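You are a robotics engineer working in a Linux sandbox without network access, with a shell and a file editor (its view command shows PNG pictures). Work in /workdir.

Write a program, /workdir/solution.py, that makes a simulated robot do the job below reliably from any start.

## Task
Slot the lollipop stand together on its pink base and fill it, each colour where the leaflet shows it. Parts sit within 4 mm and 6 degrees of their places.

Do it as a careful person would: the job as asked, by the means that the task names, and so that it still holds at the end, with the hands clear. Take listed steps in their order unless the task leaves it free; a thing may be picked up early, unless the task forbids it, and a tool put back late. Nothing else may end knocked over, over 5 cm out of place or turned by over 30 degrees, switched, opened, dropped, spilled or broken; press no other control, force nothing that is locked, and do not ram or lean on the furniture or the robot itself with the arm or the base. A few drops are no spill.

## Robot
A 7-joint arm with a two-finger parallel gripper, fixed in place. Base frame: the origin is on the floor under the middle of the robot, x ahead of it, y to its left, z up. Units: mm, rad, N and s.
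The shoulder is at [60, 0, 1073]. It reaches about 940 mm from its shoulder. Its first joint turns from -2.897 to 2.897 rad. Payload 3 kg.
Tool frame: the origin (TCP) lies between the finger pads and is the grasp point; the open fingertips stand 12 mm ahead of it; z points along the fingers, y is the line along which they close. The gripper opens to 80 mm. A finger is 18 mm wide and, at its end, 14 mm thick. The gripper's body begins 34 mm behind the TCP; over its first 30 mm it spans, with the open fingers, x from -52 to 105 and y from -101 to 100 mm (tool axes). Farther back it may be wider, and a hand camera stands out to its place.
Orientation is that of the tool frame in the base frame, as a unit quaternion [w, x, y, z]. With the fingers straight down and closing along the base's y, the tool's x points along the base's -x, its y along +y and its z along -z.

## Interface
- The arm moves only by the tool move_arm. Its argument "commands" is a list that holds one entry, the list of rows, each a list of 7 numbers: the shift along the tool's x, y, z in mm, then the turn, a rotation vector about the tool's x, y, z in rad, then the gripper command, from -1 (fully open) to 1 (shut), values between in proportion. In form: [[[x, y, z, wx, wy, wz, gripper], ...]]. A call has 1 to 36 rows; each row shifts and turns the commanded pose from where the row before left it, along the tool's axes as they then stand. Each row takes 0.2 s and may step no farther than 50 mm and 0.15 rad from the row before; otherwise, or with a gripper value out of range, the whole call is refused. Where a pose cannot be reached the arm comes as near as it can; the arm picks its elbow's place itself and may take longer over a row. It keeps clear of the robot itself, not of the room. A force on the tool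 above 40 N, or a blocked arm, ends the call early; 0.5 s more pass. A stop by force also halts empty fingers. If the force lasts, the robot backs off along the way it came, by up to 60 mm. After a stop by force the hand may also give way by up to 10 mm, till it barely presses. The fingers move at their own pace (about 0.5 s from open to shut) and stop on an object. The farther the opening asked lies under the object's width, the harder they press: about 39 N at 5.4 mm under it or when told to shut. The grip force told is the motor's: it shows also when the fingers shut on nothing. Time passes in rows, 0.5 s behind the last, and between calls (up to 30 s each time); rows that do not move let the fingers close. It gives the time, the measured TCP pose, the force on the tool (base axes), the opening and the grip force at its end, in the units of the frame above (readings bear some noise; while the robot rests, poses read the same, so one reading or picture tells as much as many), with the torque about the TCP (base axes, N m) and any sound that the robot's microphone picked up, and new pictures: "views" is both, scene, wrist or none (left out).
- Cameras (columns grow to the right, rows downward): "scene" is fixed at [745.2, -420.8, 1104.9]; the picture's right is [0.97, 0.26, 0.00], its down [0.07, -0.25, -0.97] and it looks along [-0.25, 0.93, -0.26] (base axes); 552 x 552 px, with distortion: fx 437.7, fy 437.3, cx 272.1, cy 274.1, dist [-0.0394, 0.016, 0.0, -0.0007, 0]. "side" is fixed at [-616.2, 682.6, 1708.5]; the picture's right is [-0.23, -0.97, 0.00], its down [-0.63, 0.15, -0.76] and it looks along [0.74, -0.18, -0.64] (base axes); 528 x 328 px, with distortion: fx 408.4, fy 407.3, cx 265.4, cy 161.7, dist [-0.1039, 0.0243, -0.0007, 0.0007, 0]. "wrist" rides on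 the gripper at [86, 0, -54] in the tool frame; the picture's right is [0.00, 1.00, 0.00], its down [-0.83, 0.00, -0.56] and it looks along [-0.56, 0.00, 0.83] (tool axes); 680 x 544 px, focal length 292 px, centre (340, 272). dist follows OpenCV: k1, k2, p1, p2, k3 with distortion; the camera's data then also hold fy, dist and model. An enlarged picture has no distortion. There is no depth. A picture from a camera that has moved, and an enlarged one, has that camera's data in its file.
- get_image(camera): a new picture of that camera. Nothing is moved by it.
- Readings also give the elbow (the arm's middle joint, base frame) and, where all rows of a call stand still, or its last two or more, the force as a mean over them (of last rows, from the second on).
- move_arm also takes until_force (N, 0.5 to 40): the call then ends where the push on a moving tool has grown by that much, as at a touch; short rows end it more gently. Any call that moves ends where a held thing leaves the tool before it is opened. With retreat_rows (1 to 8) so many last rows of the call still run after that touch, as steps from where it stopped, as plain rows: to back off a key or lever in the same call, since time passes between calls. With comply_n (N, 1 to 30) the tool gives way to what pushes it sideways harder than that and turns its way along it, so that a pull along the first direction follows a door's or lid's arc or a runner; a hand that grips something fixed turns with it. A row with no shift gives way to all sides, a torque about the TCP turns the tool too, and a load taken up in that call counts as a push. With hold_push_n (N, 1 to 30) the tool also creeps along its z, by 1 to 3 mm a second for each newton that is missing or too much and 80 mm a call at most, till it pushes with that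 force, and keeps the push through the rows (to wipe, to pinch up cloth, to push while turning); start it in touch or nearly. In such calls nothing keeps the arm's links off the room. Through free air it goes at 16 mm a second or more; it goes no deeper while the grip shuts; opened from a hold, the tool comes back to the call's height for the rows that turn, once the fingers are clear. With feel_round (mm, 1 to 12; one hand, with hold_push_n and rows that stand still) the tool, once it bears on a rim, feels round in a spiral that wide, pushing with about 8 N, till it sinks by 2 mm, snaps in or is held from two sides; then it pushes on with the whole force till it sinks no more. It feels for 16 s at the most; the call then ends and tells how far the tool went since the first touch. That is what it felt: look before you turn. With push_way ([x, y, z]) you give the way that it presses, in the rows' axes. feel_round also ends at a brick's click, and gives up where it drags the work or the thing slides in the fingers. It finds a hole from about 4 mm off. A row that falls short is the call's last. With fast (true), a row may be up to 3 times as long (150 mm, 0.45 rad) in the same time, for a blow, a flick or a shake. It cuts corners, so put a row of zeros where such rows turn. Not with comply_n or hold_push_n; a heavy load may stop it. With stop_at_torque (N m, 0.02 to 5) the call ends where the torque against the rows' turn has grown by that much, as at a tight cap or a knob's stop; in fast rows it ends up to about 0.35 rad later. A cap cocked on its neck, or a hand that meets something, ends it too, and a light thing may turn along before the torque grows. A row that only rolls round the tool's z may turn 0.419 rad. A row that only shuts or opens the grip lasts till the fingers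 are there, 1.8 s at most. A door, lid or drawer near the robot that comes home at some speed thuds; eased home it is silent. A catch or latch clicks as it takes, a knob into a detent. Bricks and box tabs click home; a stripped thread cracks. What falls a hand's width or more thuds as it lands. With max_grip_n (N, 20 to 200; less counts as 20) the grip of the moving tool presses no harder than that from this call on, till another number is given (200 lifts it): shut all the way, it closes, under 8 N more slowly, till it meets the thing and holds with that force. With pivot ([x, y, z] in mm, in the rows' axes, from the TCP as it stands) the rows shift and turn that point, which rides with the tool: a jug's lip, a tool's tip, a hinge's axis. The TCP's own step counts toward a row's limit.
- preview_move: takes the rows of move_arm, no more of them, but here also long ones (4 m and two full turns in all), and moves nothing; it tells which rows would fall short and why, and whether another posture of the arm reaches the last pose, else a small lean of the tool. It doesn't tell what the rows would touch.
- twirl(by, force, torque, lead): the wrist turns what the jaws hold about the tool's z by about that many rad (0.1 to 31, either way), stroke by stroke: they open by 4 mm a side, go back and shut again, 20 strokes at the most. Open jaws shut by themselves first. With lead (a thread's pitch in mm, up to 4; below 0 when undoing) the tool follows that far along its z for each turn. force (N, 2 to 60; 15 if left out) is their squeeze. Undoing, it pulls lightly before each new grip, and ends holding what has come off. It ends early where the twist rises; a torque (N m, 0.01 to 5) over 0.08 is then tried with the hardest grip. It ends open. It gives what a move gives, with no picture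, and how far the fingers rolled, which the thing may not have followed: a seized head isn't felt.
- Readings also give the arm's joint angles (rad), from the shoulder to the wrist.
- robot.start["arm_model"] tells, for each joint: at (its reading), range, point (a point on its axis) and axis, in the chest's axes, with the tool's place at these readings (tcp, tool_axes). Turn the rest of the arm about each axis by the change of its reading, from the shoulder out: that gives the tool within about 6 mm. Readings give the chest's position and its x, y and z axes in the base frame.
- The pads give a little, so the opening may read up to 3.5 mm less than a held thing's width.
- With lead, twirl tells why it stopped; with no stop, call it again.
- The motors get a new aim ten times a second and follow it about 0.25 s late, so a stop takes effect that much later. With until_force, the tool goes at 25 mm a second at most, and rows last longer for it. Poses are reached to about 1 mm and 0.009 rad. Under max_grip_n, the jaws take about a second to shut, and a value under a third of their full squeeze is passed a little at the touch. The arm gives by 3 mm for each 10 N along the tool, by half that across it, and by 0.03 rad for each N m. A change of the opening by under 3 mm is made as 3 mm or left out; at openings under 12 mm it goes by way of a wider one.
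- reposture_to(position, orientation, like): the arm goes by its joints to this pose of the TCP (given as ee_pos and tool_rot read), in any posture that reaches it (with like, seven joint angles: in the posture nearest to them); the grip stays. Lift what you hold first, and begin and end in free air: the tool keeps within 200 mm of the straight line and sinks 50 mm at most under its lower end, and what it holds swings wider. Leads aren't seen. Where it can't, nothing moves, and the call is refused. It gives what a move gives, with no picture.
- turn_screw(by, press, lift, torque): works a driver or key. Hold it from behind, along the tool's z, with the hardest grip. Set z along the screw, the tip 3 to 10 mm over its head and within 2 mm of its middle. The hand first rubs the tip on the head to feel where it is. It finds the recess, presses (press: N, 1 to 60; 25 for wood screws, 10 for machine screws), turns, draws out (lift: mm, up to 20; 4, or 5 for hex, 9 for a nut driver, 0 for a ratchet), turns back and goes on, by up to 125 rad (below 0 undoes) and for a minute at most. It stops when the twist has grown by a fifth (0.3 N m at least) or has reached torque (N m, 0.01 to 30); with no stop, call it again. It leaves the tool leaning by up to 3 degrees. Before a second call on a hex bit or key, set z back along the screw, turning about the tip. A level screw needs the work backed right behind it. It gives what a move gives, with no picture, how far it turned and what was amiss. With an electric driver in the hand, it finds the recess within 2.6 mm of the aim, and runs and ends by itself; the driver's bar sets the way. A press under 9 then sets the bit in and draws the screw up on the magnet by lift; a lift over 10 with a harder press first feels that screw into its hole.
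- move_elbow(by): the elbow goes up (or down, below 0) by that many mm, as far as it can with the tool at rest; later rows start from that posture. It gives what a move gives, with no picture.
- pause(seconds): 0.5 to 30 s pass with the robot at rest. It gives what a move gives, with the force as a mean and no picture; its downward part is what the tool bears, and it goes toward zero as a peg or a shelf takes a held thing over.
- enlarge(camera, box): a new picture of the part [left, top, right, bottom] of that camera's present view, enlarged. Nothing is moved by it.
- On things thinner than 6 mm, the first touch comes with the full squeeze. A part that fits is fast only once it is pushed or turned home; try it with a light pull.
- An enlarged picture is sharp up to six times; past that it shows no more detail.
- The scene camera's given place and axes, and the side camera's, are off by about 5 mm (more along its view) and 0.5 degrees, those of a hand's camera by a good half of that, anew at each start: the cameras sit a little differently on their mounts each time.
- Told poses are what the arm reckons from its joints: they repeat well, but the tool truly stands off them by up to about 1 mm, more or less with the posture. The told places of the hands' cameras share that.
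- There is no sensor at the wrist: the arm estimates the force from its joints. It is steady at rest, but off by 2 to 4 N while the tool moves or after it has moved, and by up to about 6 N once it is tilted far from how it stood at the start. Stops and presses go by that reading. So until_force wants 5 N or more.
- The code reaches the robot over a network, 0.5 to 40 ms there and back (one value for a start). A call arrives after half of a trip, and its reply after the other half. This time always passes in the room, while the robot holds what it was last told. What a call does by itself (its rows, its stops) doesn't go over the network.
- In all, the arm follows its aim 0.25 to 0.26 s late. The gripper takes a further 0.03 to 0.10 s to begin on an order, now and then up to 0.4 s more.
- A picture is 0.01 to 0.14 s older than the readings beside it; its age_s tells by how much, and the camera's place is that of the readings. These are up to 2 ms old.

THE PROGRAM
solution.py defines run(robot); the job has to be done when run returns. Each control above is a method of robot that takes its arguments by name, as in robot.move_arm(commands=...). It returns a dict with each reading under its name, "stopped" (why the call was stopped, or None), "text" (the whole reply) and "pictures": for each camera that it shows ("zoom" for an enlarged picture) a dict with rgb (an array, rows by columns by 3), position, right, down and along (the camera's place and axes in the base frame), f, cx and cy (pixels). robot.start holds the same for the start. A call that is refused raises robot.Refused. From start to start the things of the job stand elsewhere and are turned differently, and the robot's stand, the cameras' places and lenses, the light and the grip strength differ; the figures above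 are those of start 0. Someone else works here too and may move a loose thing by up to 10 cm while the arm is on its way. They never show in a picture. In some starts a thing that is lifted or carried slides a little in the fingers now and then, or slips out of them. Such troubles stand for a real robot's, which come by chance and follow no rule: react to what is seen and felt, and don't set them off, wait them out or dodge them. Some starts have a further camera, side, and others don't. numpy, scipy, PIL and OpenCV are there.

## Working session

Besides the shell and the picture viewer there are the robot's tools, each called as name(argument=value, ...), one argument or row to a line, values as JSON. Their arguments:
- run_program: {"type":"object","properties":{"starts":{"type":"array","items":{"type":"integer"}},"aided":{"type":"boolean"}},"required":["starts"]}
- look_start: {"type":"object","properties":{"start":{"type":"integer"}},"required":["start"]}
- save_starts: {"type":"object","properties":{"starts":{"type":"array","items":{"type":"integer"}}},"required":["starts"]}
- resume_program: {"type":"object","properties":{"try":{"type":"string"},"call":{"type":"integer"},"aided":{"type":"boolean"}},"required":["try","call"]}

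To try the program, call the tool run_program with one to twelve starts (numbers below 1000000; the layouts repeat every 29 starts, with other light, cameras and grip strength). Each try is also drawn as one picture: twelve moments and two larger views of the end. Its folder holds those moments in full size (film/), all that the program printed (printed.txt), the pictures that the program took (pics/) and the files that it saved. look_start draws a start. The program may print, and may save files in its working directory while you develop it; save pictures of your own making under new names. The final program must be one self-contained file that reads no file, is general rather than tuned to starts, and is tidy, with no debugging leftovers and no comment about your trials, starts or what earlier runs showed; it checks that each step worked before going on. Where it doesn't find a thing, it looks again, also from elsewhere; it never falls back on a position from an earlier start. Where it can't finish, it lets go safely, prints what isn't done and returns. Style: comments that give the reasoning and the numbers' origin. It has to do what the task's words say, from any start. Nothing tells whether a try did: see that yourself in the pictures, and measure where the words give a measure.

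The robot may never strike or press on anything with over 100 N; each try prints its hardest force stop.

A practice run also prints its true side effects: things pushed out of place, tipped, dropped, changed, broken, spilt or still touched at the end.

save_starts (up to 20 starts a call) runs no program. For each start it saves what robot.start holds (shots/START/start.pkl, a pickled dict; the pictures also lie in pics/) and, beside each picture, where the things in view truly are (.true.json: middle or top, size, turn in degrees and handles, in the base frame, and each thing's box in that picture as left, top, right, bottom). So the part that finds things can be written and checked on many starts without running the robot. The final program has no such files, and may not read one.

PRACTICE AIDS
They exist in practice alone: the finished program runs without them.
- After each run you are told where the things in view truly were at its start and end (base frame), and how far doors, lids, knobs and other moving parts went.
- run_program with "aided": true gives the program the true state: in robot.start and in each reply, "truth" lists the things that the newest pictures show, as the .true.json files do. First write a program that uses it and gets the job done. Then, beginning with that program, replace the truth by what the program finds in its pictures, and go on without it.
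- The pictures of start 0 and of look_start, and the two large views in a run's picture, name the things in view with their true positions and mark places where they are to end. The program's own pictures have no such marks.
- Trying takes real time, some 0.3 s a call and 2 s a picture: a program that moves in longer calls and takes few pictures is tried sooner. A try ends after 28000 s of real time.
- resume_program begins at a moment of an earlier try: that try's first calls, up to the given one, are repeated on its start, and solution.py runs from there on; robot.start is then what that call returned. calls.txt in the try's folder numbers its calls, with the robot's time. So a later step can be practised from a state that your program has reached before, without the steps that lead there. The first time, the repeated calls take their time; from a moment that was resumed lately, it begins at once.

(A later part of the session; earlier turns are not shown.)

View /workdir/v/scenes1.png

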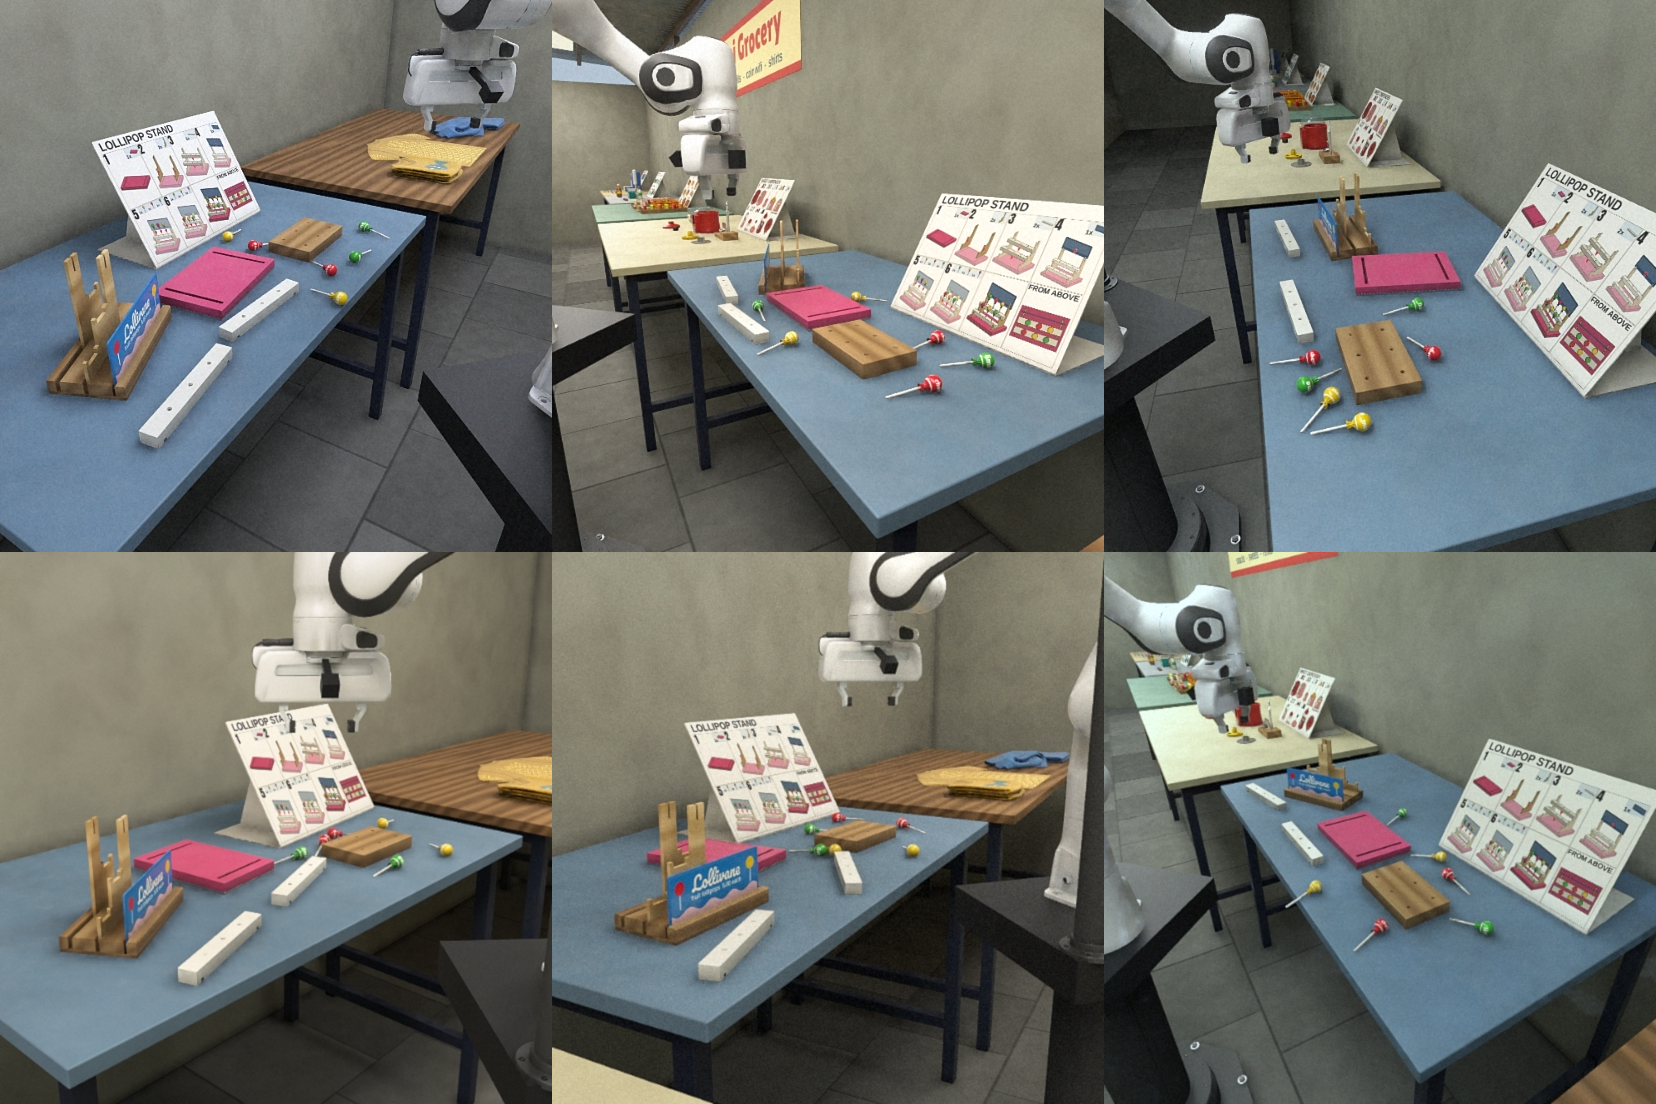

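look_start(
  start=4,
)

```text
time_s: 0.0
ee_pos: [466.4, 105.5, 1022.4]
tool_rot: [0.001, -0.002, 1.0, 0.0]
force: [0.0, 0.0, 0.0]
ft_torque: [0.0, 0.0, 0.0]
opening: 80.0
grip_force: 0.1
joint angles: [0.248, -0.325, 0.005, 2.553, 0.002, 0.911, 0.25]
elbow: [38.0, -4.9, 1399.2]
chest position: [-0.1, -0.0, 1072.9]
chest axes: [[1.0, 0.0004, 0.0], [-0.0004, 1.0, 0.0], [0.0, 0.0, 1.0]]
pictures: runs/003_start4/pics/000_scene.png, runs/003_start4/pics/000_wrist.png, runs/003_start4/pics/000_side.png
```

View /workdir/runs/003_start4/pics/000_scene.png

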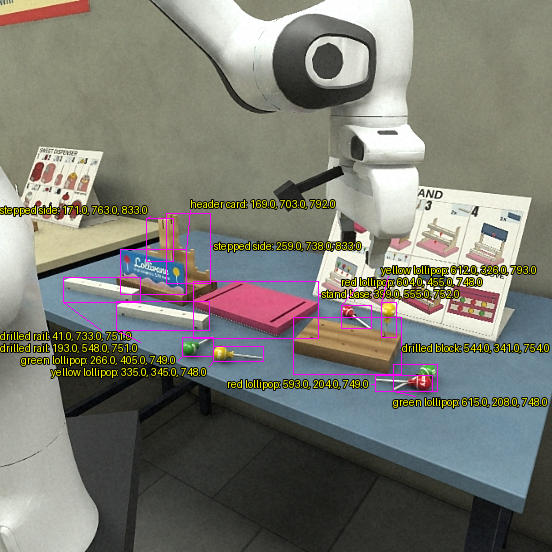

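```bash
cd /workdir && cat > tools.py <<'EOF'
import pickle,json,glob,numpy as np
def truth(s):
    th={}
    for f in sorted(glob.glob(f'/workdir/shots/{s}/pics/*.true.json')):
        for t in json.load(open(f))['things']:
            th[(t['name'],tuple(t.get('centre',t.get('top',[]))))]=t
    return [t for k,t in sorted(th.items())]
def start(s):
    return pickle.load(open(f'/workdir/shots/{s}/start.pkl','rb'))
EOF
python3 -c "import matplotlib; print(matplotlib.__version__)"
python3 -c "
from tools import *
for s in [0,29,58,87,4,33,62]:
    d=start(s)
    print('==',s,d['ee_pos'],d['chest position'],list(d['pictures']),d['pictures']['scene']['position'],d['pictures']['scene']['f'],d['pictures']['wrist']['f'],d['pictures']['wrist']['rgb'].shape,d['pictures']['side']['position'])
    print([ (t['name'][:9],t['centre'],t['yaw']) for t in truth(s)])
"
python3 -c "
from tools import *
import cv2
W=np.full((5*330,6*330,3),255,np.uint8)
for s in range(29):
    im=np.full((330,330,3),235,np.uint8)
    def P(p): return (int((p[0]+150)*0.3),int(330-(p[1]+150)*0.3))
    cv2.circle(im,P((60,0)),4,(0,0,0),-1)
    for r in (400,600,800): cv2.circle(im,P((60,0)),int(r*.3),(200,200,200),1)
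    for t in truth(s):
        c=np.array(t['centre'][:2]);a=np.radians(t['yaw']);u=np.array([np.cos(a),np.sin(a)]);v=np.array([-u[1],u[0]])
        if 'lollipop' in t['name']:
            col={'red':(0,0,255),'gre':(0,160,0),'yel':(0,200,230)}[t['name'][:3]]
            cv2.circle(im,P(c),5 if t['tilt']>45 else 8,col,-1 if t['tilt']>45 else 2)
            if t['tilt']not in(81,82) : print(s,t)
        else:
            L,Wd=t['size'][:2]
            pts=np.array([P(c+u*L/2*i+v*Wd/2*j) for i,j in((1,1),(1,-1),(-1,-1),(-1,1))])
            cv2.polylines(im,[pts],True,(150,0,200) if 'base' in t['name'] else (60,60,60),1)
            if 'base' in t['name']: cv2.line(im,P(c),P(c+v*70),(150,0,200),1)
            if 'side' in t['name']: cv2.circle(im,P(c+u*65),2,(255,0,0),-1)
    cv2.putText(im,str(s),(5,320),0,0.7,(0,0,0),2)
    W[(s//6)*330:(s//6)*330+328,(s%6)*330:(s%6)*330+328]=im[:328,:328]
cv2.imwrite('v/layouts.png',W)
import collections
print(collections.Counter((t['name'],tuple(t['size']),tuple(t['foot_top_z'])) for s in range(29) for t in truth(s)))
"
```

```text
== 0 [431.6, 114.3, 1044.7] [-0.1, 0.0, 1072.9] ['scene', 'wrist', 'side'] [ 745.2 -420.8 1104.9] 437.7 291.7 (544, 680, 3) [-616.2  682.6 1708.5]
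[('drilled b', [608.0, 325.0, 754.0], -45.0), ('drilled r', [182.0, 617.0, 751.0], -21.0), ('drilled r', [372.0, 390.0, 751.0], 115.0), ('green lol', [438.0, 458.0, 748.0], -178.0), ('green lol', [580.0, 201.0, 748.0], -98.0), ('header ca', [240.0, 732.0, 792.0], -31.0), ('red lolli', [503.0, 303.0, 748.0], -5.0), ('red lolli', [597.0, 572.0, 748.0], 46.0), ('stand bas', [501.0, 665.0, 752.0], -142.0), ('stepped s', [229.0, 790.0, 833.0], -31.0), ('stepped s', [320.0, 787.0, 833.0], 149.0), ('yellow lo', [527.0, 427.0, 748.0], 100.0), ('yellow lo', [704.0, 412.0, 748.0], -129.0)]
== 29 [151.7, 352.8, 1037.8] [-0.1, 0.0, 1073.0] ['scene', 'wrist', 'side'] [ 532.5 -437.1 1241.5] 411.2 291.7 (544, 680, 3) [-148.6  777.6 1639.3]
[('drilled r', [182.0, 617.0, 751.0], -21.0), ('drilled r', [372.0, 390.0, 751.0], 115.0), ('green lol', [438.0, 458.0, 748.0], -178.0), ('green lol', [580.0, 201.0, 748.0], -98.0), ('header ca', [240.0, 732.0, 792.0], -31.0), ('red lolli', [503.0, 303.0, 748.0], -5.0), ('red lolli', [597.0, 572.0, 748.0], 46.0), ('stand bas', [501.0, 665.0, 752.0], -142.0), ('stepped s', [229.0, 790.0, 833.0], -31.0), ('stepped s', [320.0, 787.0, 833.0], 149.0), ('yellow lo', [527.0, 427.0, 748.0], 100.0), ('yellow lo', [704.0, 412.0, 748.0], -129.0)]
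== 58 [97.1, 491.8, 1088.8] [-0.0, -0.0, 1073.0] ['scene', 'wrist', 'side'] [ 857.2 -353.4 1169.2] 433.0 291.7 (544, 680, 3) [ 656.1 -504.6 1776.4]
[('drilled r', [182.0, 617.0, 751.0], -21.0), ('drilled r', [372.0, 390.0, 751.0], 115.0), ('green lol', [438.0, 458.0, 748.0], -178.0), ('green lol', [580.0, 201.0, 748.0], -98.0), ('header ca', [240.0, 732.0, 792.0], -31.0), ('red lolli', [503.0, 303.0, 748.0], -5.0), ('red lolli', [597.0, 572.0, 748.0], 46.0), ('stand bas', [501.0, 665.0, 752.0], -142.0), ('stepped s', [229.0, 790.0, 833.0], -31.0), ('stepped s', [320.0, 787.0, 833.0], 149.0), ('yellow lo', [527.0, 427.0, 748.0], 100.0), ('yellow lo', [704.0, 412.0, 748.0], -129.0)]
== 87 [239.2, 399.2, 998.0] [0.1, 0.2, 1073.0] ['scene', 'wrist', 'side'] [ 748.  -420.2 1101.4] 438.2 291.7 (544, 680, 3) [ 754.4 -748.6 2084.4]
[('drilled b', [608.0, 326.0, 754.0], -45.0), ('drilled r', [182.0, 617.0, 751.0], -21.0), ('drilled r', [372.0, 390.0, 751.0], 115.0), ('green lol', [438.0, 459.0, 748.0], -178.0), ('green lol', [580.0, 202.0, 748.0], -98.0), ('header ca', [240.0, 732.0, 792.0], -31.0), ('panel hol', [263.0, 770.0, 753.0], -31.0), ('red lolli', [503.0, 304.0, 748.0], -5.0), ('red lolli', [597.0, 572.0, 748.0], 46.0), ('stand bas', [500.0, 665.0, 752.0], -141.0), ('stepped s', [228.0, 791.0, 833.0], -31.0), ('stepped s', [319.0, 787.0, 833.0], 149.0), ('yellow lo', [527.0, 427.0, 748.0], 100.0), ('yellow lo', [703.0, 412.0, 748.0], -129.0)]
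== 4 [466.4, 105.5, 1022.4] [-0.1, -0.0, 1072.9] ['scene', 'wrist', 'side'] [ 247.  -450.6 1199.3] 492.6 291.7 (544, 680, 3) [-466.6  666.7 1517.2]
[('drilled b', [544.0, 341.0, 754.0], -36.0), ('drilled r', [41.0, 733.0, 751.0], 145.0), ('drilled r', [193.0, 548.0, 751.0], 148.0), ('green lol', [266.0, 405.0, 749.0], -38.0), ('green lol', [615.0, 208.0, 748.0], 110.0), ('header ca', [169.0, 703.0, 792.0], -45.0), ('red lolli', [593.0, 204.0, 749.0], 34.0), ('red lolli', [604.0, 455.0, 748.0], -160.0), ('stand bas', [399.0, 555.0, 752.0], -47.0), ('stepped s', [171.0, 763.0, 833.0], -45.0), ('stepped s', [259.0, 738.0, 833.0], 135.0), ('yellow lo', [335.0, 345.0, 748.0], -100.0), ('yellow lo', [612.0, 326.0, 793.0], -19.0)]
== 33 [433.6, 228.1, 1012.8] [0.0, 0.0, 1073.0] ['scene', 'wrist', 'side'] [-598.3  702.1 1254.4] 607.9 291.7 (544, 680, 3) [-1212.1   552.   1773.2]
[('drilled b', [544.0, 341.0, 754.0], -36.0), ('drilled r', [41.0, 733.0, 751.0], 145.0), ('drilled r', [193.0, 548.0, 751.0], 148.0), ('green lol', [266.0, 405.0, 749.0], -38.0), ('green lol', [615.0, 208.0, 748.0], 110.0), ('header ca', [169.0, 703.0, 792.0], -45.0), ('red lolli', [593.0, 204.0, 749.0], 34.0), ('red lolli', [604.0, 455.0, 748.0], -160.0), ('stand bas', [399.0, 555.0, 752.0], -47.0), ('stepped s', [171.0, 763.0, 833.0], -45.0), ('stepped s', [259.0, 738.0, 833.0], 135.0), ('yellow lo', [335.0, 345.0, 748.0], -100.0), ('yellow lo', [612.0, 326.0, 793.0], -19.0)]
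== 62 [363.7, 321.1, 1022.1] [0.0, -0.2, 1073.0] ['scene', 'wrist', 'side'] [-641.6  717.8 1103. ] 612.9 291.7 (544, 680, 3) [ 431.4 -636.4 1621.5]
[('drilled b', [544.0, 341.0, 754.0], -36.0), ('drilled r', [41.0, 733.0, 751.0], 145.0), ('drilled r', [193.0, 548.0, 751.0], 148.0), ('green lol', [267.0, 405.0, 749.0], -38.0), ('green lol', [615.0, 208.0, 748.0], 110.0), ('header ca', [169.0, 703.0, 792.0], -45.0), ('red lolli', [593.0, 204.0, 749.0], 34.0), ('red lolli', [604.0, 455.0, 748.0], -160.0), ('stand bas', [399.0, 555.0, 752.0], -47.0), ('stepped s', [172.0, 763.0, 833.0], -45.0), ('stepped s', [260.0, 738.0, 833.0], 135.0), ('yellow lo', [335.0, 345.0, 748.0], -100.0), ('yellow lo', [612.0, 325.0, 793.0], -19.0)]
4 {'name': 'yellow lollipop', 'centre': [612.0, 326.0, 793.0], 'size': [27.0, 27.0, 90.0], 'yaw': -19.0, 'tilt': 5, 'foot_top_z': [747.0, 840.0], 'box': [506, 284, 541, 328]}
11 {'name': 'yellow lollipop', 'centre': [397.0, 202.0, 745.0], 'size': [27.0, 27.0, 90.0], 'yaw': 147.0, 'tilt': 76, 'foot_top_z': [718.0, 772.0], 'box': [195, 293, 242, 330]}
21 {'name': 'yellow lollipop', 'centre': [539.0, 130.0, 745.0], 'size': [27.0, 27.0, 90.0], 'yaw': 120.0, 'tilt': 76, 'foot_top_z': [718.0, 772.0], 'box': [211, 246, 260, 304]}
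23 {'name': 'yellow lollipop', 'centre': [667.0, 244.0, 793.0], 'size': [27.0, 27.0, 90.0], 'yaw': -45.0, 'tilt': 2, 'foot_top_z': [748.0, 839.0], 'box': [248, 422, 264, 461]}
24 {'name': 'yellow lollipop', 'centre': [401.0, 121.0, 745.0], 'size': [27.0, 27.0, 90.0], 'yaw': 92.0, 'tilt': 75, 'foot_top_z': [718.0, 773.0], 'box': [373, 10, 399, 114]}
Counter({('drilled rail', (216.0, 30.0, 22.0), (740.0, 762.0)): 58, ('stepped side', (130.0, 6.0, 175.0), (746.0, 921.0)): 58, ('green lollipop', (27.0, 27.0, 90.0), (725.0, 772.0)): 54, ('red lollipop', (27.0, 27.0, 90.0), (725.0, 772.0)): 54, ('yellow lollipop', (27.0, 27.0, 90.0), (725.0, 772.0)): 49, ('header card', (216.0, 3.0, 92.0), (746.0, 838.0)): 29, ('stand base', (236.0, 156.0, 24.0), (740.0, 764.0)): 29, ('drilled block', (180.0, 110.0, 28.0), (740.0, 768.0)): 17, ('panel holder', (230.0, 124.0, 26.0), (740.0, 766.0)): 15, ('yellow lollipop', (27.0, 27.0, 90.0), (728.0, 769.0)): 3, ('green lollipop', (27.0, 27.0, 90.0), (728.0, 769.0)): 2, ('yellow lollipop', (27.0, 27.0, 90.0), (718.0, 772.0)): 2, ('green lollipop', (27.0, 27.0, 90.0), (723.0, 774.0)): 2, ('red lollipop', (27.0, 27.0, 90.0), (728.0, 769.0)): 2, ('red lollipop', (27.0, 27.0, 90.0), (727.0, 771.0)): 1, ('yellow lollipop', (27.0, 27.0, 90.0), (747.0, 840.0)): 1, ('red lollipop', (27.0, 27.0, 90.0), (725.0, 773.0)): 1, ('yellow lollipop', (27.0, 27.0, 90.0), (748.0, 839.0)): 1, ('yellow lollipop', (27.0, 27.0, 90.0), (718.0, 773.0)): 1, ('leaflet', (420.0, 193.0, 265.0), (740.0, 1005.0)): 1, ('yellow lollipop', (27.0, 27.0, 90.0), (723.0, 774.0)): 1})Traceback (most recent call last):
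  File "<string>", line 1, in <module>
    import matplotlib; print(matplotlib.__version__)
    ^^^^^^^^^^^^^^^^^
ModuleNotFoundError: No module named 'matplotlib'
```

View /workdir/v/layouts.png

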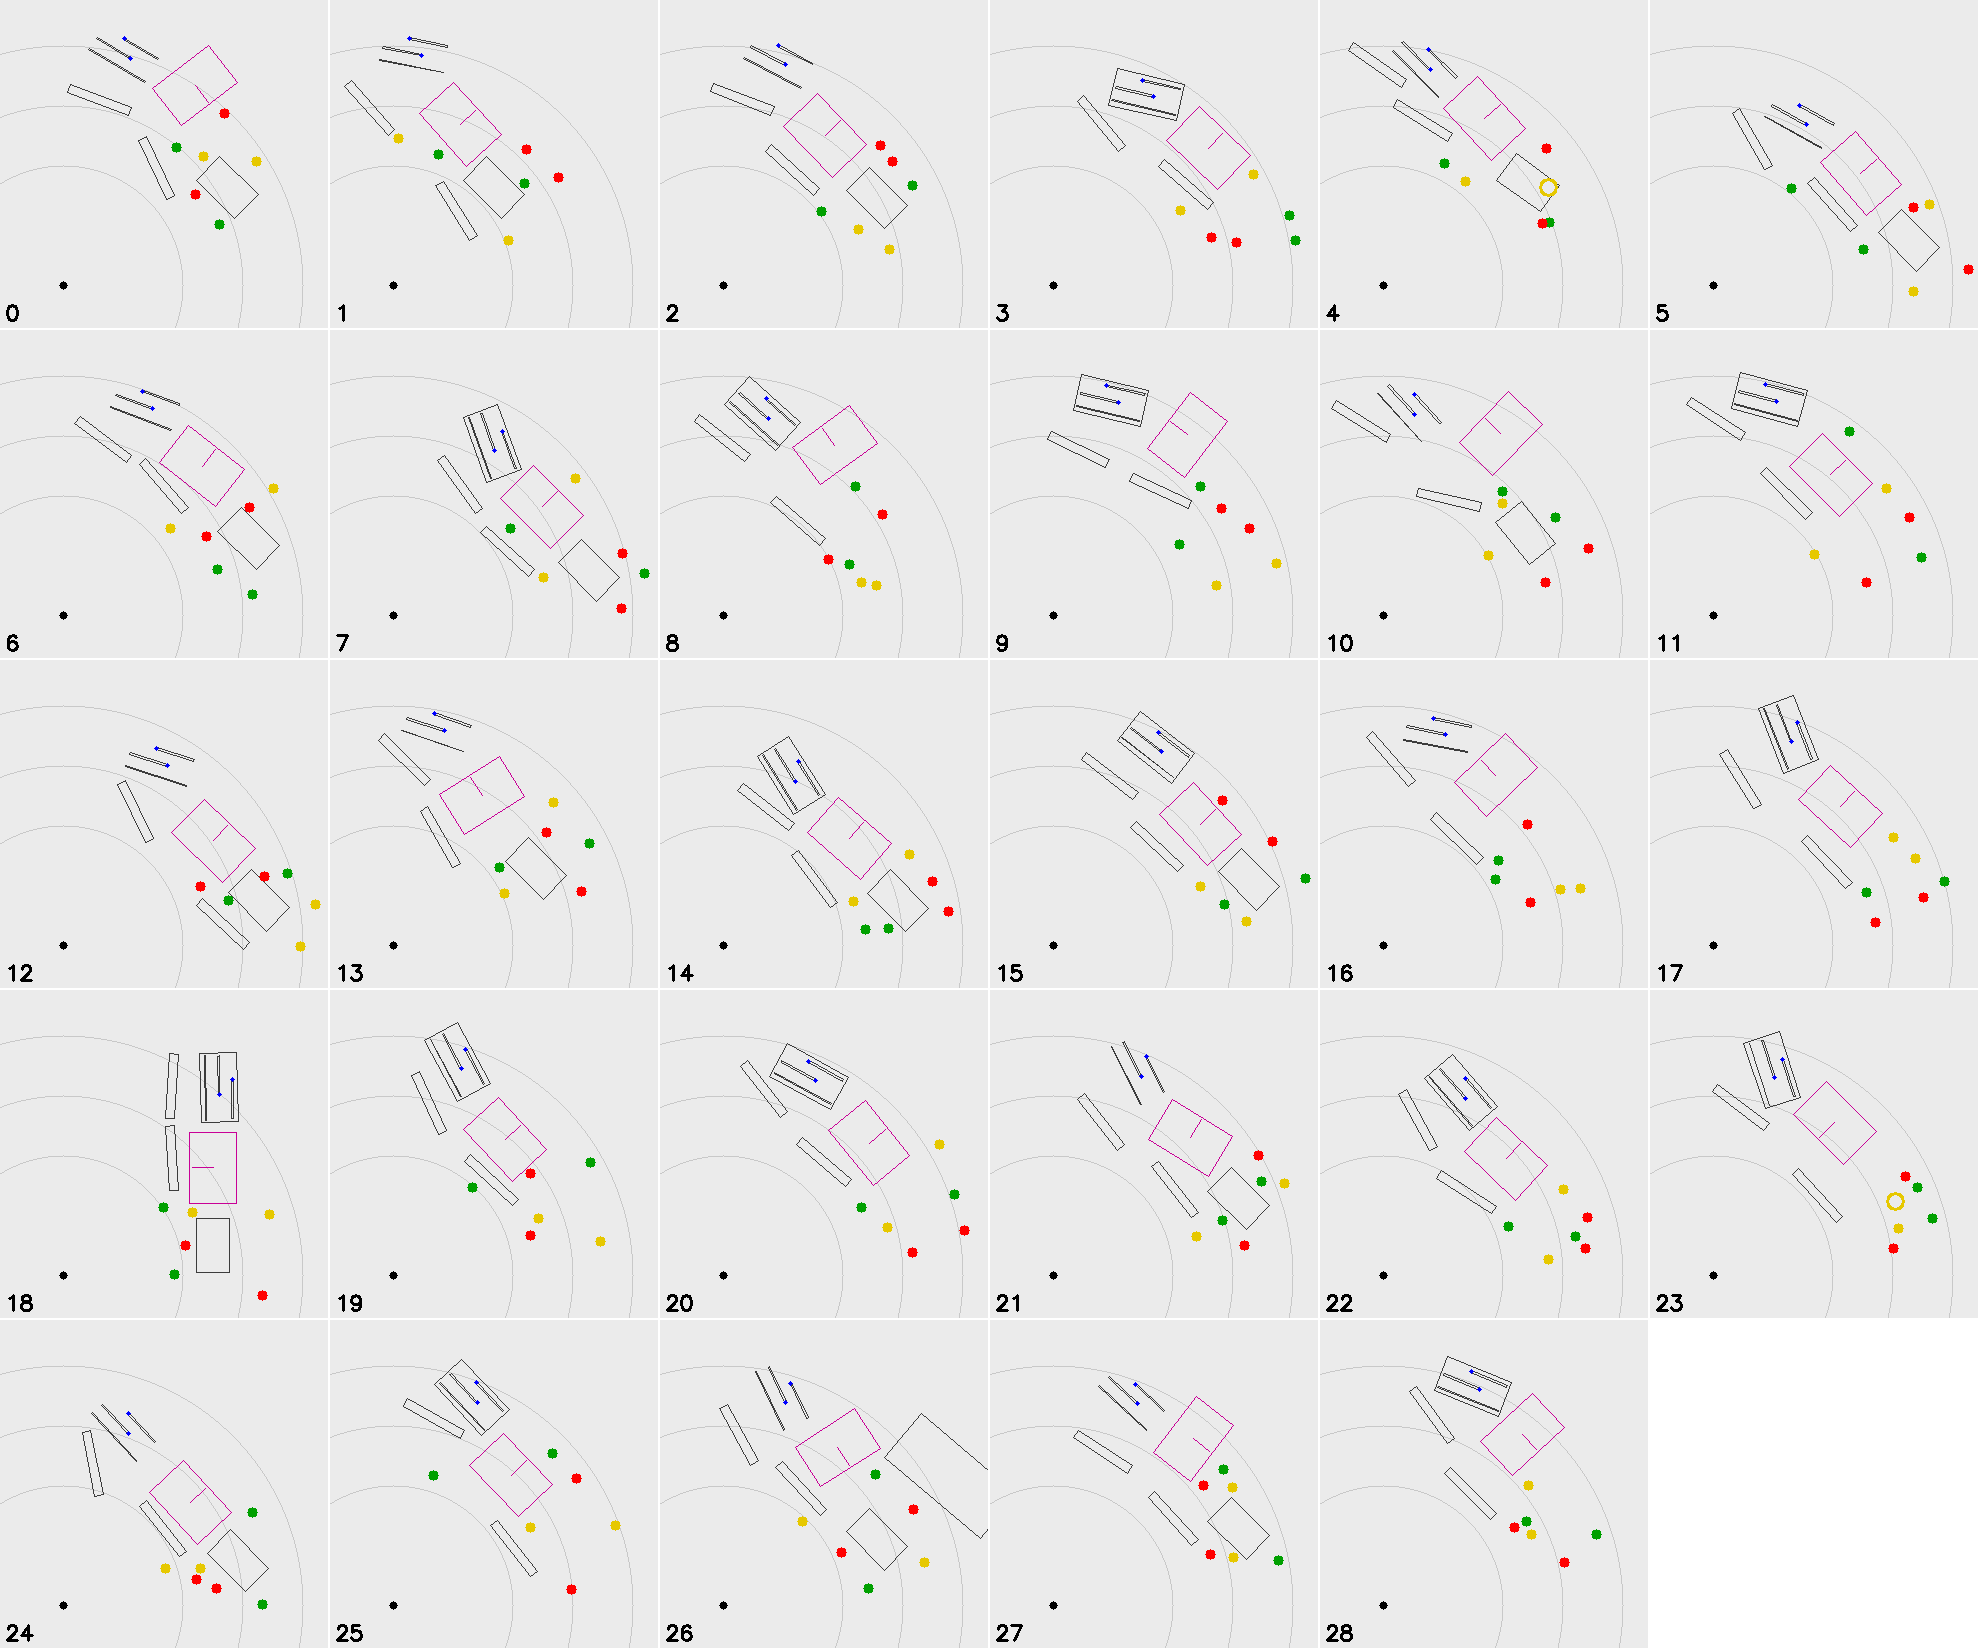

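```bash
cd /workdir && cat > solution.py <<'EOF'
import numpy as np, cv2, pickle
from scipy.spatial.transform import Rotation as Rot
def run(robot):
    print({k:v for k,v in robot.start.items() if k not in('pictures','arm_model')})
    for box in ([170,80,380,290],[170,90,270,190],[250,80,350,180],[190,170,290,270],[270,150,370,250],[50,220,230,400],[70,220,160,310],[70,300,160,390],[60,330,240,510],[200,220,360,380],[330,190,450,310],[260,330,320,390]):
        r=robot.enlarge(camera='scene',box=box)
        z=r['pictures']['zoom']
        print({a:(b.shape if a=='rgb' else b) for a,b in z.items()})
    print({k:v for k,v in r.items() if k not in('pictures','truth')})
    r=robot.enlarge(camera='wrist',box=[300,200,500,400])
    z=r['pictures']['zoom']
    print({a:(b.shape if a=='rgb' else b) for a,b in z.items()})
    r=robot.enlarge(camera='wrist',box=[100,200,600,400])
    z=r['pictures']['zoom']
    print({a:(b.shape if a=='rgb' else b) for a,b in z.items()})
    r=robot.preview_move(commands=[[[0,0,-50,0,0,0,-1],[-600,0,0,0,0,0,-1]]])
    print({k:v for k,v in r.items() if k not in('pictures','truth')})
    r=robot.move_arm(commands=[[[0,0,-50,0,0,0,-1]]])
    print({k:v for k,v in r.items() if k not in('truth',)})
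    print([a for a in dir(robot) if not a.startswith('_')])
EOF
```

```text
(no output)
```

run_program(
  starts=[5],
  aided=true,
)

```text
start 5: the program ran to its end; ended at 1 s after 16 calls; force stops 0; side effects: none; picture: runs/004_start5/film.png
truly, at the start (base frame, mm): stand base middle [553.0, 372.0, 752.0], turned -49.0 degrees; stepped side middle [314.0, 567.0, 833.0], turned -29.0 degrees; stepped side middle [406.0, 566.0, 833.0], turned 151.0 degrees; drilled rail middle [191.0, 486.0, 751.0], turned -60.0 degrees; drilled rail middle [458.0, 268.0, 751.0], turned -48.0 degrees; header card middle [328.0, 509.0, 792.0], turned -29.0 degrees; red lollipop middle [728.0, 258.0, 748.0], turned 53.0 degrees; yellow lollipop middle [782.0, 267.0, 748.0], turned 84.0 degrees; green lollipop middle [323.0, 323.0, 748.0], turned -130.0 degrees; green lollipop middle [561.0, 117.0, 748.0], turned 15.0 degrees; red lollipop middle [912.0, 51.0, 748.0], turned 161.0 degrees; yellow lollipop middle [728.0, -21.0, 748.0], turned 0.0 degrees; drilled block middle [714.0, 149.0, 754.0], turned -45.0 degrees
truly, at the end (base frame, mm): stand base middle [553.0, 372.0, 752.0], turned -49.0 degrees; stepped side middle [314.0, 567.0, 833.0], turned -29.0 degrees; stepped side middle [406.0, 566.0, 833.0], turned 151.0 degrees; drilled rail middle [191.0, 486.0, 751.0], turned -60.0 degrees; drilled rail middle [458.0, 268.0, 751.0], turned -48.0 degrees; header card middle [328.0, 509.0, 792.0], turned -29.0 degrees; red lollipop middle [728.0, 258.0, 748.0], turned 53.0 degrees; yellow lollipop middle [782.0, 267.0, 748.0], turned 84.0 degrees; green lollipop middle [323.0, 323.0, 748.0], turned -130.0 degrees; green lollipop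 middle [561.0, 117.0, 748.0], turned 15.0 degrees; red lollipop middle [912.0, 51.0, 748.0], turned 161.0 degrees; yellow lollipop middle [728.0, -21.0, 748.0], turned 0.0 degrees; drilled block middle [714.0, 149.0, 754.0], turned -45.0 degrees
': 248.5, 'cy': 186.4, 'age_s': 0.022, 'rgb': (552, 552, 3)}
{'position': array([-458.4,  274.3, 1284.8]), 'right': array([ 0.0818, -0.9967,  0.    ]), 'down': array([-0.4461, -0.0366, -0.8942]), 'along': array([ 0.8913,  0.0731, -0.4476]), 'f': 2958.4, 'cx': -265.1, 'cy': 386.9, 'age_s': 0.042, 'rgb': (552, 552, 3)}
{'position': array([-458.4,  274.3, 1284.8]), 'right': array([ 0.0818, -0.9967,  0.    ]), 'down': array([-0.4461, -0.0366, -0.8942]), 'along': array([ 0.8913,  0.0731, -0.4476]), 'f': 5933.1, 'cx': 111.1, 'cy': -513.3, 'age_s': 0.029, 'rgb': (552, 552, 3)}
{'stopped': None, 'text': '9.17 times; it has an f, cx and cy of its own', '9.17 times; it has an f, cx and cy of its own': ''}
{'position': array([ 421.6,   38.3, 1041.7]), 'right': array([-2.e-04,  1.e+00, -7.e-04]), 'down': array([8.276e-01, 6.000e-04, 5.614e-01]), 'along': array([ 5.614e-01, -6.000e-04, -8.276e-01]), 'f': 793.4, 'cx': 176.8, 'cy': 195.8, 'age_s': 0.039, 'rgb': (544, 680, 3)}
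{'position': array([ 421.6,   38.3, 1041.7]), 'right': array([-2.e-04,  1.e+00, -7.e-04]), 'down': array([8.276e-01, 6.000e-04, 5.614e-01]), 'along': array([ 5.614e-01, -6.000e-04, -8.276e-01]), 'f': 396.7, 'cx': 326.4, 'cy': 233.9, 'age_s': 0.016, 'rgb': (544, 680, 3)}
{'stopped': None, 'text': 'would fall short: row 2 (row 2: the arm is stretched; short by 262.0 mm and 0.0 rad; no clear posture reaches the last pose from here)', 'would fall short': 'row 2 (row 2: the arm is stretched; short by 262.0 mm and 0.0 rad; no clear posture reaches the last pose from here)'}
{'stopped': None, 'text': "time_s: 1.1\nee_pos: [507.5, 37.9, 1036.9]\ntool_rot: [0.0, -0.001, 1.0, 0.0]\nforce: [0.8, -1.1, -0.2]\nft_torque: [0.03, 0.06, -0.06]\nopening: 80.1\ngrip_force: 0.1\njoint angles: [0.08, -0.253, 0.005, 2.443, 0.002, 0.951, 0.082]\nelbow: [61.0, 0.0, 1400.1]\njoints allow a turn about the tool's z of: [2.094, -3.84]\nchest position: [0.1, -0.2, 1073.1]\nchest axes: [[1.0, 0.0, 0.0001], [0.0, 1.0, 0.0], [-0.0001, 0.0, 1.0]]", 'time_s': 1.1, 'ee_pos': [507.5, 37.9, 1036.9], 'tool_rot': [0.0, -0.001, 1.0, 0.0], 'force': [0.8, -1.1, -0.2], 'ft_torque': [0.03, 0.06, -0.06], 'opening': 80.1, 'grip_force': 0.1, 'joint angles': [0.08, -0.253, 0.005, 2.443, 0.002, 0.951, 0.082], 'elbow': [61.0, 0.0, 1400.1], "joints allow a turn about the tool's z of": [2.094, -3.84], 'chest position': [0.1, -0.2, 1073.1], 'chest axes': [[1.0, 0.0, 0.0001], [0.0, 1.0, 0.0], [-0.0001, 0.0, 1.0]], 'pictures': {}}
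['Refused', 'start']
```

```bash
cd /workdir && ls runs/004_start5 runs/004_start5/pics; cat runs/004_start5/calls.txt | head -20; cat >> tools.py <<'EOF'
def montage(files,out,cols=3,scale=1.0):
    import cv2
    ims=[cv2.imread(f) if isinstance(f,str) else f for f in files]
    ims=[cv2.resize(i,None,fx=scale,fy=scale,interpolation=cv2.INTER_AREA if scale<1 else cv2.INTER_CUBIC) if scale!=1 else i for i in ims]
    h=max(i.shape[0] for i in ims);w=max(i.shape[1] for i in ims)
    cols=min(cols,len(ims))
    W=np.zeros((h*((len(ims)+cols-1)//cols),w*cols,3),np.uint8)
    for k,i in enumerate(ims): W[(k//cols)*h:(k//cols)*h+i.shape[0],(k%cols)*w:(k%cols)*w+i.shape[1]]=i
    cv2.imwrite(out,W)
EOF
python3 -c "
from tools import *
f=sorted(glob.glob('runs/004_start5/pics/*zoom*.png'));print(f)
montage([f[i] for i in (1,2,5,3,4,8)],'v/m.png')
"
```

```text
runs/004_start5:
calls.txt
film
film.png
pics
printed.txt
solution.py

runs/004_start5/pics:
000_scene.json
000_scene.png
000_side.json
000_side.png
000_wrist.json
000_wrist.png
001_zoom.json
001_zoom.png
002_zoom.json
002_zoom.png
003_zoom.json
003_zoom.png
004_zoom.json
004_zoom.png
005_zoom.json
005_zoom.png
006_zoom.json
006_zoom.png
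007_zoom.json
007_zoom.png
008_zoom.json
008_zoom.png
009_zoom.json
009_zoom.png
010_zoom.json
010_zoom.png
011_zoom.json
011_zoom.png
012_zoom.json
012_zoom.png
013_zoom.json
013_zoom.png
014_zoom.json
014_zoom.png
1 0.1 s enlarge
2 0.1 s enlarge
3 0.1 s enlarge
4 0.1 s enlarge
5 0.1 s enlarge
6 0.2 s enlarge
7 0.2 s enlarge
8 0.2 s enlarge
9 0.2 s enlarge
10 0.2 s enlarge
11 0.3 s enlarge
12 0.3 s enlarge
13 0.3 s enlarge
14 0.3 s enlarge
15 0.4 s preview_move
16 1.1 s move_arm
['runs/004_start5/pics/001_zoom.png', 'runs/004_start5/pics/002_zoom.png', 'runs/004_start5/pics/003_zoom.png', 'runs/004_start5/pics/004_zoom.png', 'runs/004_start5/pics/005_zoom.png', 'runs/004_start5/pics/006_zoom.png', 'runs/004_start5/pics/007_zoom.png', 'runs/004_start5/pics/008_zoom.png', 'runs/004_start5/pics/009_zoom.png', 'runs/004_start5/pics/010_zoom.png', 'runs/004_start5/pics/011_zoom.png', 'runs/004_start5/pics/012_zoom.png', 'runs/004_start5/pics/013_zoom.png', 'runs/004_start5/pics/014_zoom.png']
```

View /workdir/v/m.png

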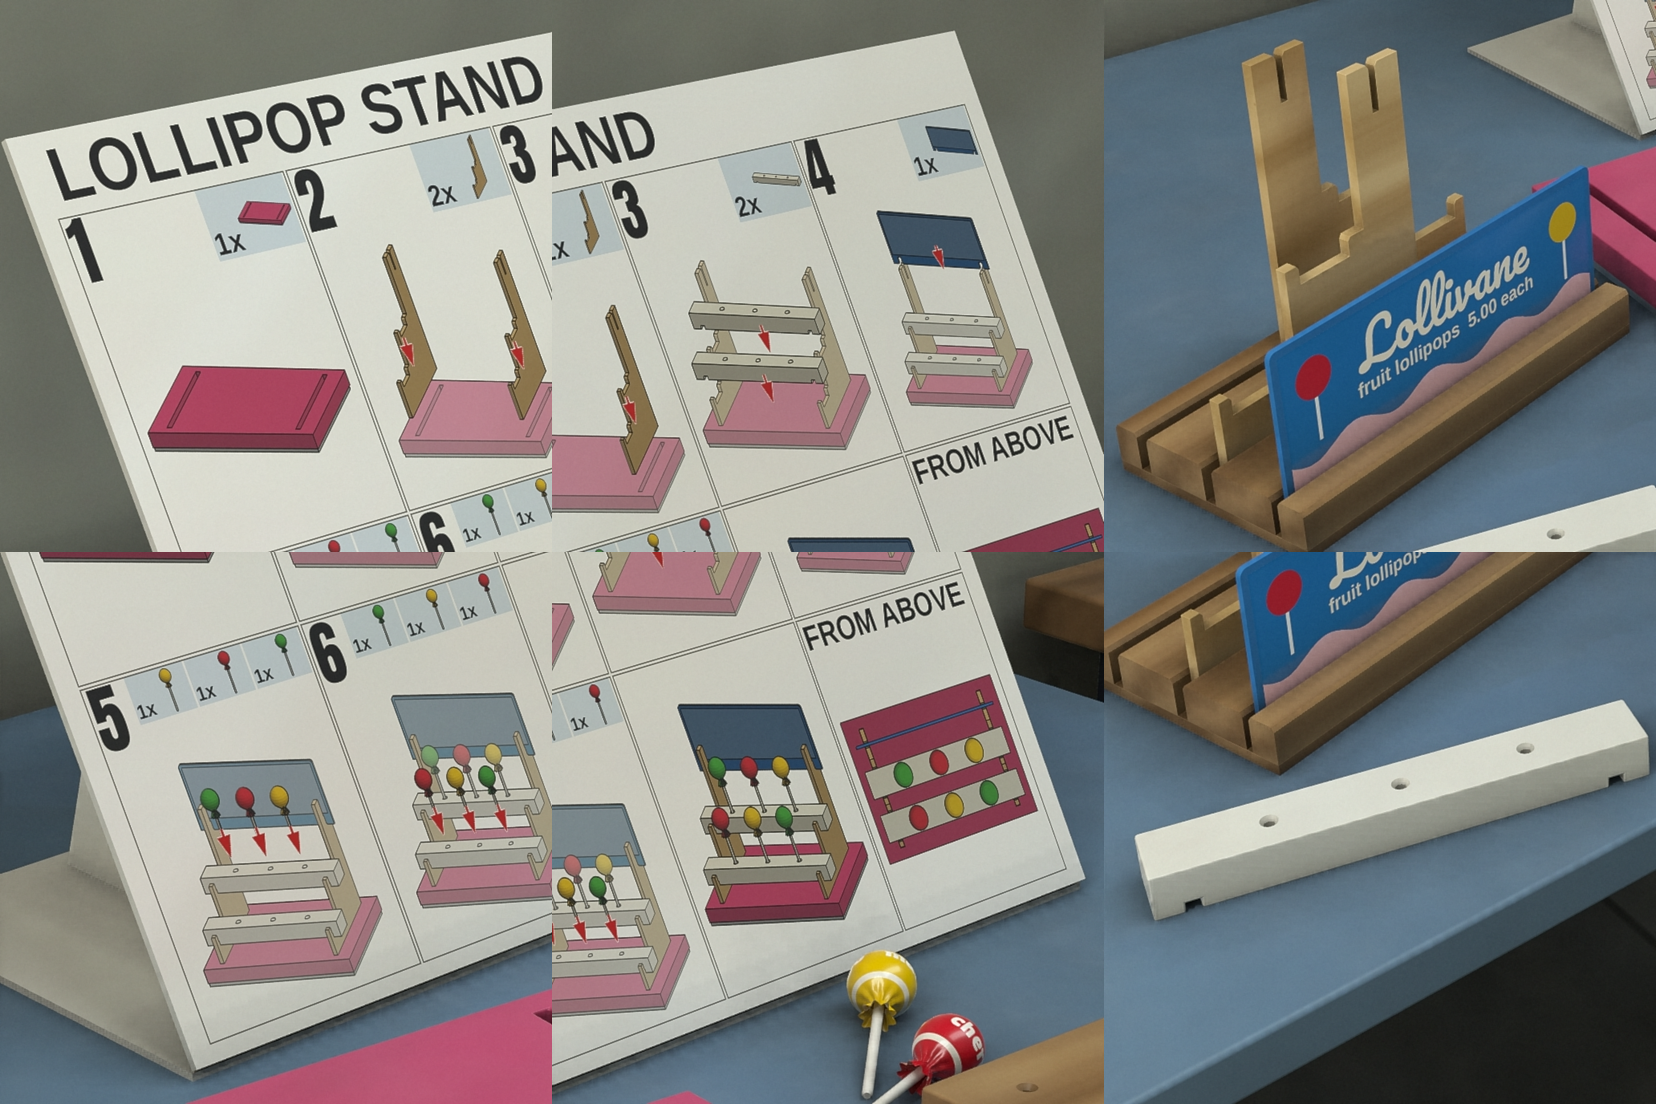

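```bash
mkdir -p /workdir/dev && cd /workdir && cat > dev/kin.py <<'EOF'
import numpy as np
from scipy.spatial.transform import Rotation as Rot
def rotv(v): return Rot.from_rotvec(v).as_matrix()
def poe(m,q):
    R=np.eye(3);t=np.zeros(3);pts=[];axs=[]
    for i in range(7):
        a=np.array(m['axis'][i]);a/=np.linalg.norm(a);p=np.array(m['point'][i])
        pts.append(R@p+t);axs.append(R@a)
        Ri=rotv(a*(q[i]-m['at'][i]));t=R@(p-Ri@p)+t;R=R@Ri
    return np.array(pts),np.array(axs),R@np.array(m['tcp'])+t,R@np.array(m['tool_axes']).T
if __name__=='__main__':
    import sys;sys.path.insert(0,'/workdir')
    from tools import *
    np.set_printoptions(precision=3,suppress=True)
    for s in (0,3,18):
        m=start(s)['arm_model']
        p,a,t,R=poe(m,np.zeros(7))
        print(np.hstack([p,a]),t,R,m['range'],sep='\n')
EOF
python3 dev/kin.py
```

```text
[[ 60.      0.      0.      0.      0.      1.   ]
 [ 60.      0.      0.      0.      1.      0.   ]
 [ 59.947   0.022 315.985  -0.     -0.      1.   ]
 [142.472   0.045 316.012   0.      1.      0.   ]
 [ 59.887  -0.035 700.021  -0.     -0.      1.   ]
 [ 59.887  -0.035 700.021  -0.      1.     -0.   ]
 [-28.061   0.042 807.029  -0.      0.      1.   ]]
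[-28.098  -0.015 907.029]
[[ 1.  0. -0.]
 [-0.  1.  0.]
 [ 0. -0.  1.]]
[[-2.86234, 2.86234], [-1.72788, 1.72788], [-2.86234, 2.86234], [0.10472, 3.03687], [-2.86234, 2.86234], [-0.57596, 3.12414], [-3.64774, 2.07694]]
[[ 60.      0.      0.      0.      0.      1.   ]
 [ 60.      0.      0.      0.      1.      0.   ]
 [ 59.959  -0.01  316.053  -0.      0.      1.   ]
 [142.489   0.018 316.048   0.      1.      0.   ]
 [ 59.995   0.014 700.053   0.     -0.      1.   ]
 [ 59.995   0.014 700.053   0.      1.      0.   ]
 [-28.042   0.046 807.137  -0.     -0.      1.   ]]
[-28.126   0.031 907.137]
[[ 1.  0. -0.]
 [-0.  1. -0.]
 [ 0.  0.  1.]]
[[-2.86234, 2.86234], [-1.72788, 1.72788], [-2.86234, 2.86234], [0.10472, 3.03687], [-2.86234, 2.86234], [-0.57596, 3.12414], [-3.64774, 2.07694]]
[[ 60.      0.      0.      0.      0.      1.   ]
 [ 60.      0.      0.     -0.      1.      0.   ]
 [ 60.027  -0.039 316.043   0.     -0.      1.   ]
 [142.493  -0.022 315.954   0.      1.     -0.   ]
 [ 59.883  -0.006 699.902  -0.      0.      1.   ]
 [ 59.883  -0.006 699.902   0.      1.      0.   ]
 [-28.059   0.032 806.932   0.      0.      1.   ]]
[-28.146  -0.002 906.932]
[[ 1.  0.  0.]
 [-0.  1.  0.]
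 [-0. -0.  1.]]
[[-2.86234, 2.86234], [-1.72788, 1.72788], [-2.86234, 2.86234], [0.10472, 3.03687], [-2.86234, 2.86234], [-0.57596, 3.12414], [-3.64774, 2.07694]]
```

```bash
cd /workdir && cat > dev/ex_base.py <<'EOF'
import numpy as np, cv2, pickle, json
from scipy.spatial.transform import Rotation as Rot
np.set_printoptions(precision=3,suppress=True,linewidth=160)
def rotv(v): return Rot.from_rotvec(v).as_matrix()
def Rz(a): return rotv([0,0,a])
def Ry(a): return rotv([0,a,0])
def Rx(a): return rotv([a,0,0])
def q2R(q): return Rot.from_quat([q[1],q[2],q[3],q[0]]).as_matrix()
def R2q(R):
    q=Rot.from_matrix(R).as_quat();return [float(q[3]),float(q[0]),float(q[1]),float(q[2])]
DOWN=np.diag([-1.,1,-1])
CAMP=np.array([86,0,-54.]);
def aim(target,az,pitch,dist):
    "camera looks at target, heading az, pitch from vertical (deg)"
    R=Rz(np.radians(az))@Ry(-np.radians(pitch-34.2))@DOWN
    al=R@np.array([-0.562,0,0.827])
    return np.array(target)-al*dist-R@CAMP,R
class Arm:
    def __init__(s,robot):
        s.r=robot;s.take(robot.start);s.g=-1
    def take(s,r):
        s.last=r;s.p=np.array(r['ee_pos']);s.R=q2R(r['tool_rot']);s.q=np.array(r['joint angles']);return r
    def go(s,p,R,step=40,turn=0.12,**kw):
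        p=np.array(p,float)
        rv=Rot.from_matrix(s.R.T@R).as_rotvec();d=p-s.p
        n=int(max(1,np.ceil(np.linalg.norm(d)/step),np.ceil(np.linalg.norm(rv)/turn)))
        rows=[[*map(float,(s.R@rotv(rv*i/n)).T@d/n),*map(float,rv/n),s.g] for i in range(n)]
        for i in range(0,n,36):
            r=s.take(s.r.move_arm(commands=[rows[i:i+36]],**kw))
        print('go err',s.p-p,Rot.from_matrix(s.R@R.T).as_rotvec(),'q',s.q,'F',r['force'],r['stopped'],r['time_s'])
        return r
EOF
cat dev/ex_base.py - > solution.py <<'EOF'
def run(robot):
    A=Arm(robot)
    for k in range(3):
        r=A.take(robot.move_arm(commands=[[[0,0,-20,0,0,0,-1]]]));print(A.p,r['tool_rot'],r['force'])
        r=A.take(robot.move_arm(commands=[[[0,0,0,0,0,0,-1]]]));print(A.p,r['tool_rot'],r['force'])
    for k in range(6):
        r=A.take(robot.move_arm(commands=[[[0,0.3,0,0,0,0,-1]]]));print(A.p,r['tool_rot'],r['force'])
    for k in range(6):
        r=A.take(robot.move_arm(commands=[[[0,-0.3,0,0,0,0,-1]]]));print(A.p,r['tool_rot'],r['force'])
    for az in (5,40,75):
        a=np.radians(az)
        A.go([60+480*np.cos(a),480*np.sin(a),1120],Rz(a)@Ry(0.2)@DOWN,views='wrist')
    A.go(*aim([340,550,810],61,45,330),views='wrist')
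    robot.enlarge(camera='wrist',box=[190,120,490,360])
    A.go(*aim([340,550,810],10,35,330),views='wrist')
    robot.enlarge(camera='wrist',box=[190,120,490,360])
    A.go(*aim([553,372,764],41,10,300),views='wrist')
    robot.enlarge(camera='wrist',box=[190,150,490,390])
    A.go(*aim([553,372,764],-49,20,300),views='wrist')
    robot.enlarge(camera='wrist',box=[190,150,490,390])
    A.go(*aim([561,117,750],0,20,200),views='wrist')
    robot.enlarge(camera='wrist',box=[265,212,415,332])
    p,R=aim([561,117,750],30,40,300)
    r=A.take(robot.reposture_to(position=p.tolist(),orientation=R2q(R)));print(r['text'],A.p-p,Rot.from_matrix(A.R@R.T).as_rotvec())
    q=A.q+[0.5,0,-0.5,0,0,0,0]
    r=A.take(robot.reposture_to(position=p.tolist(),orientation=R2q(R),like=q.tolist()));print(q,A.q,r['time_s'],A.p-p,Rot.from_matrix(A.R@R.T).as_rotvec())
    for k in range(3): A.go(p+[0,0,20*k],R,step=2)
EOF
```

```text
(no output)
```

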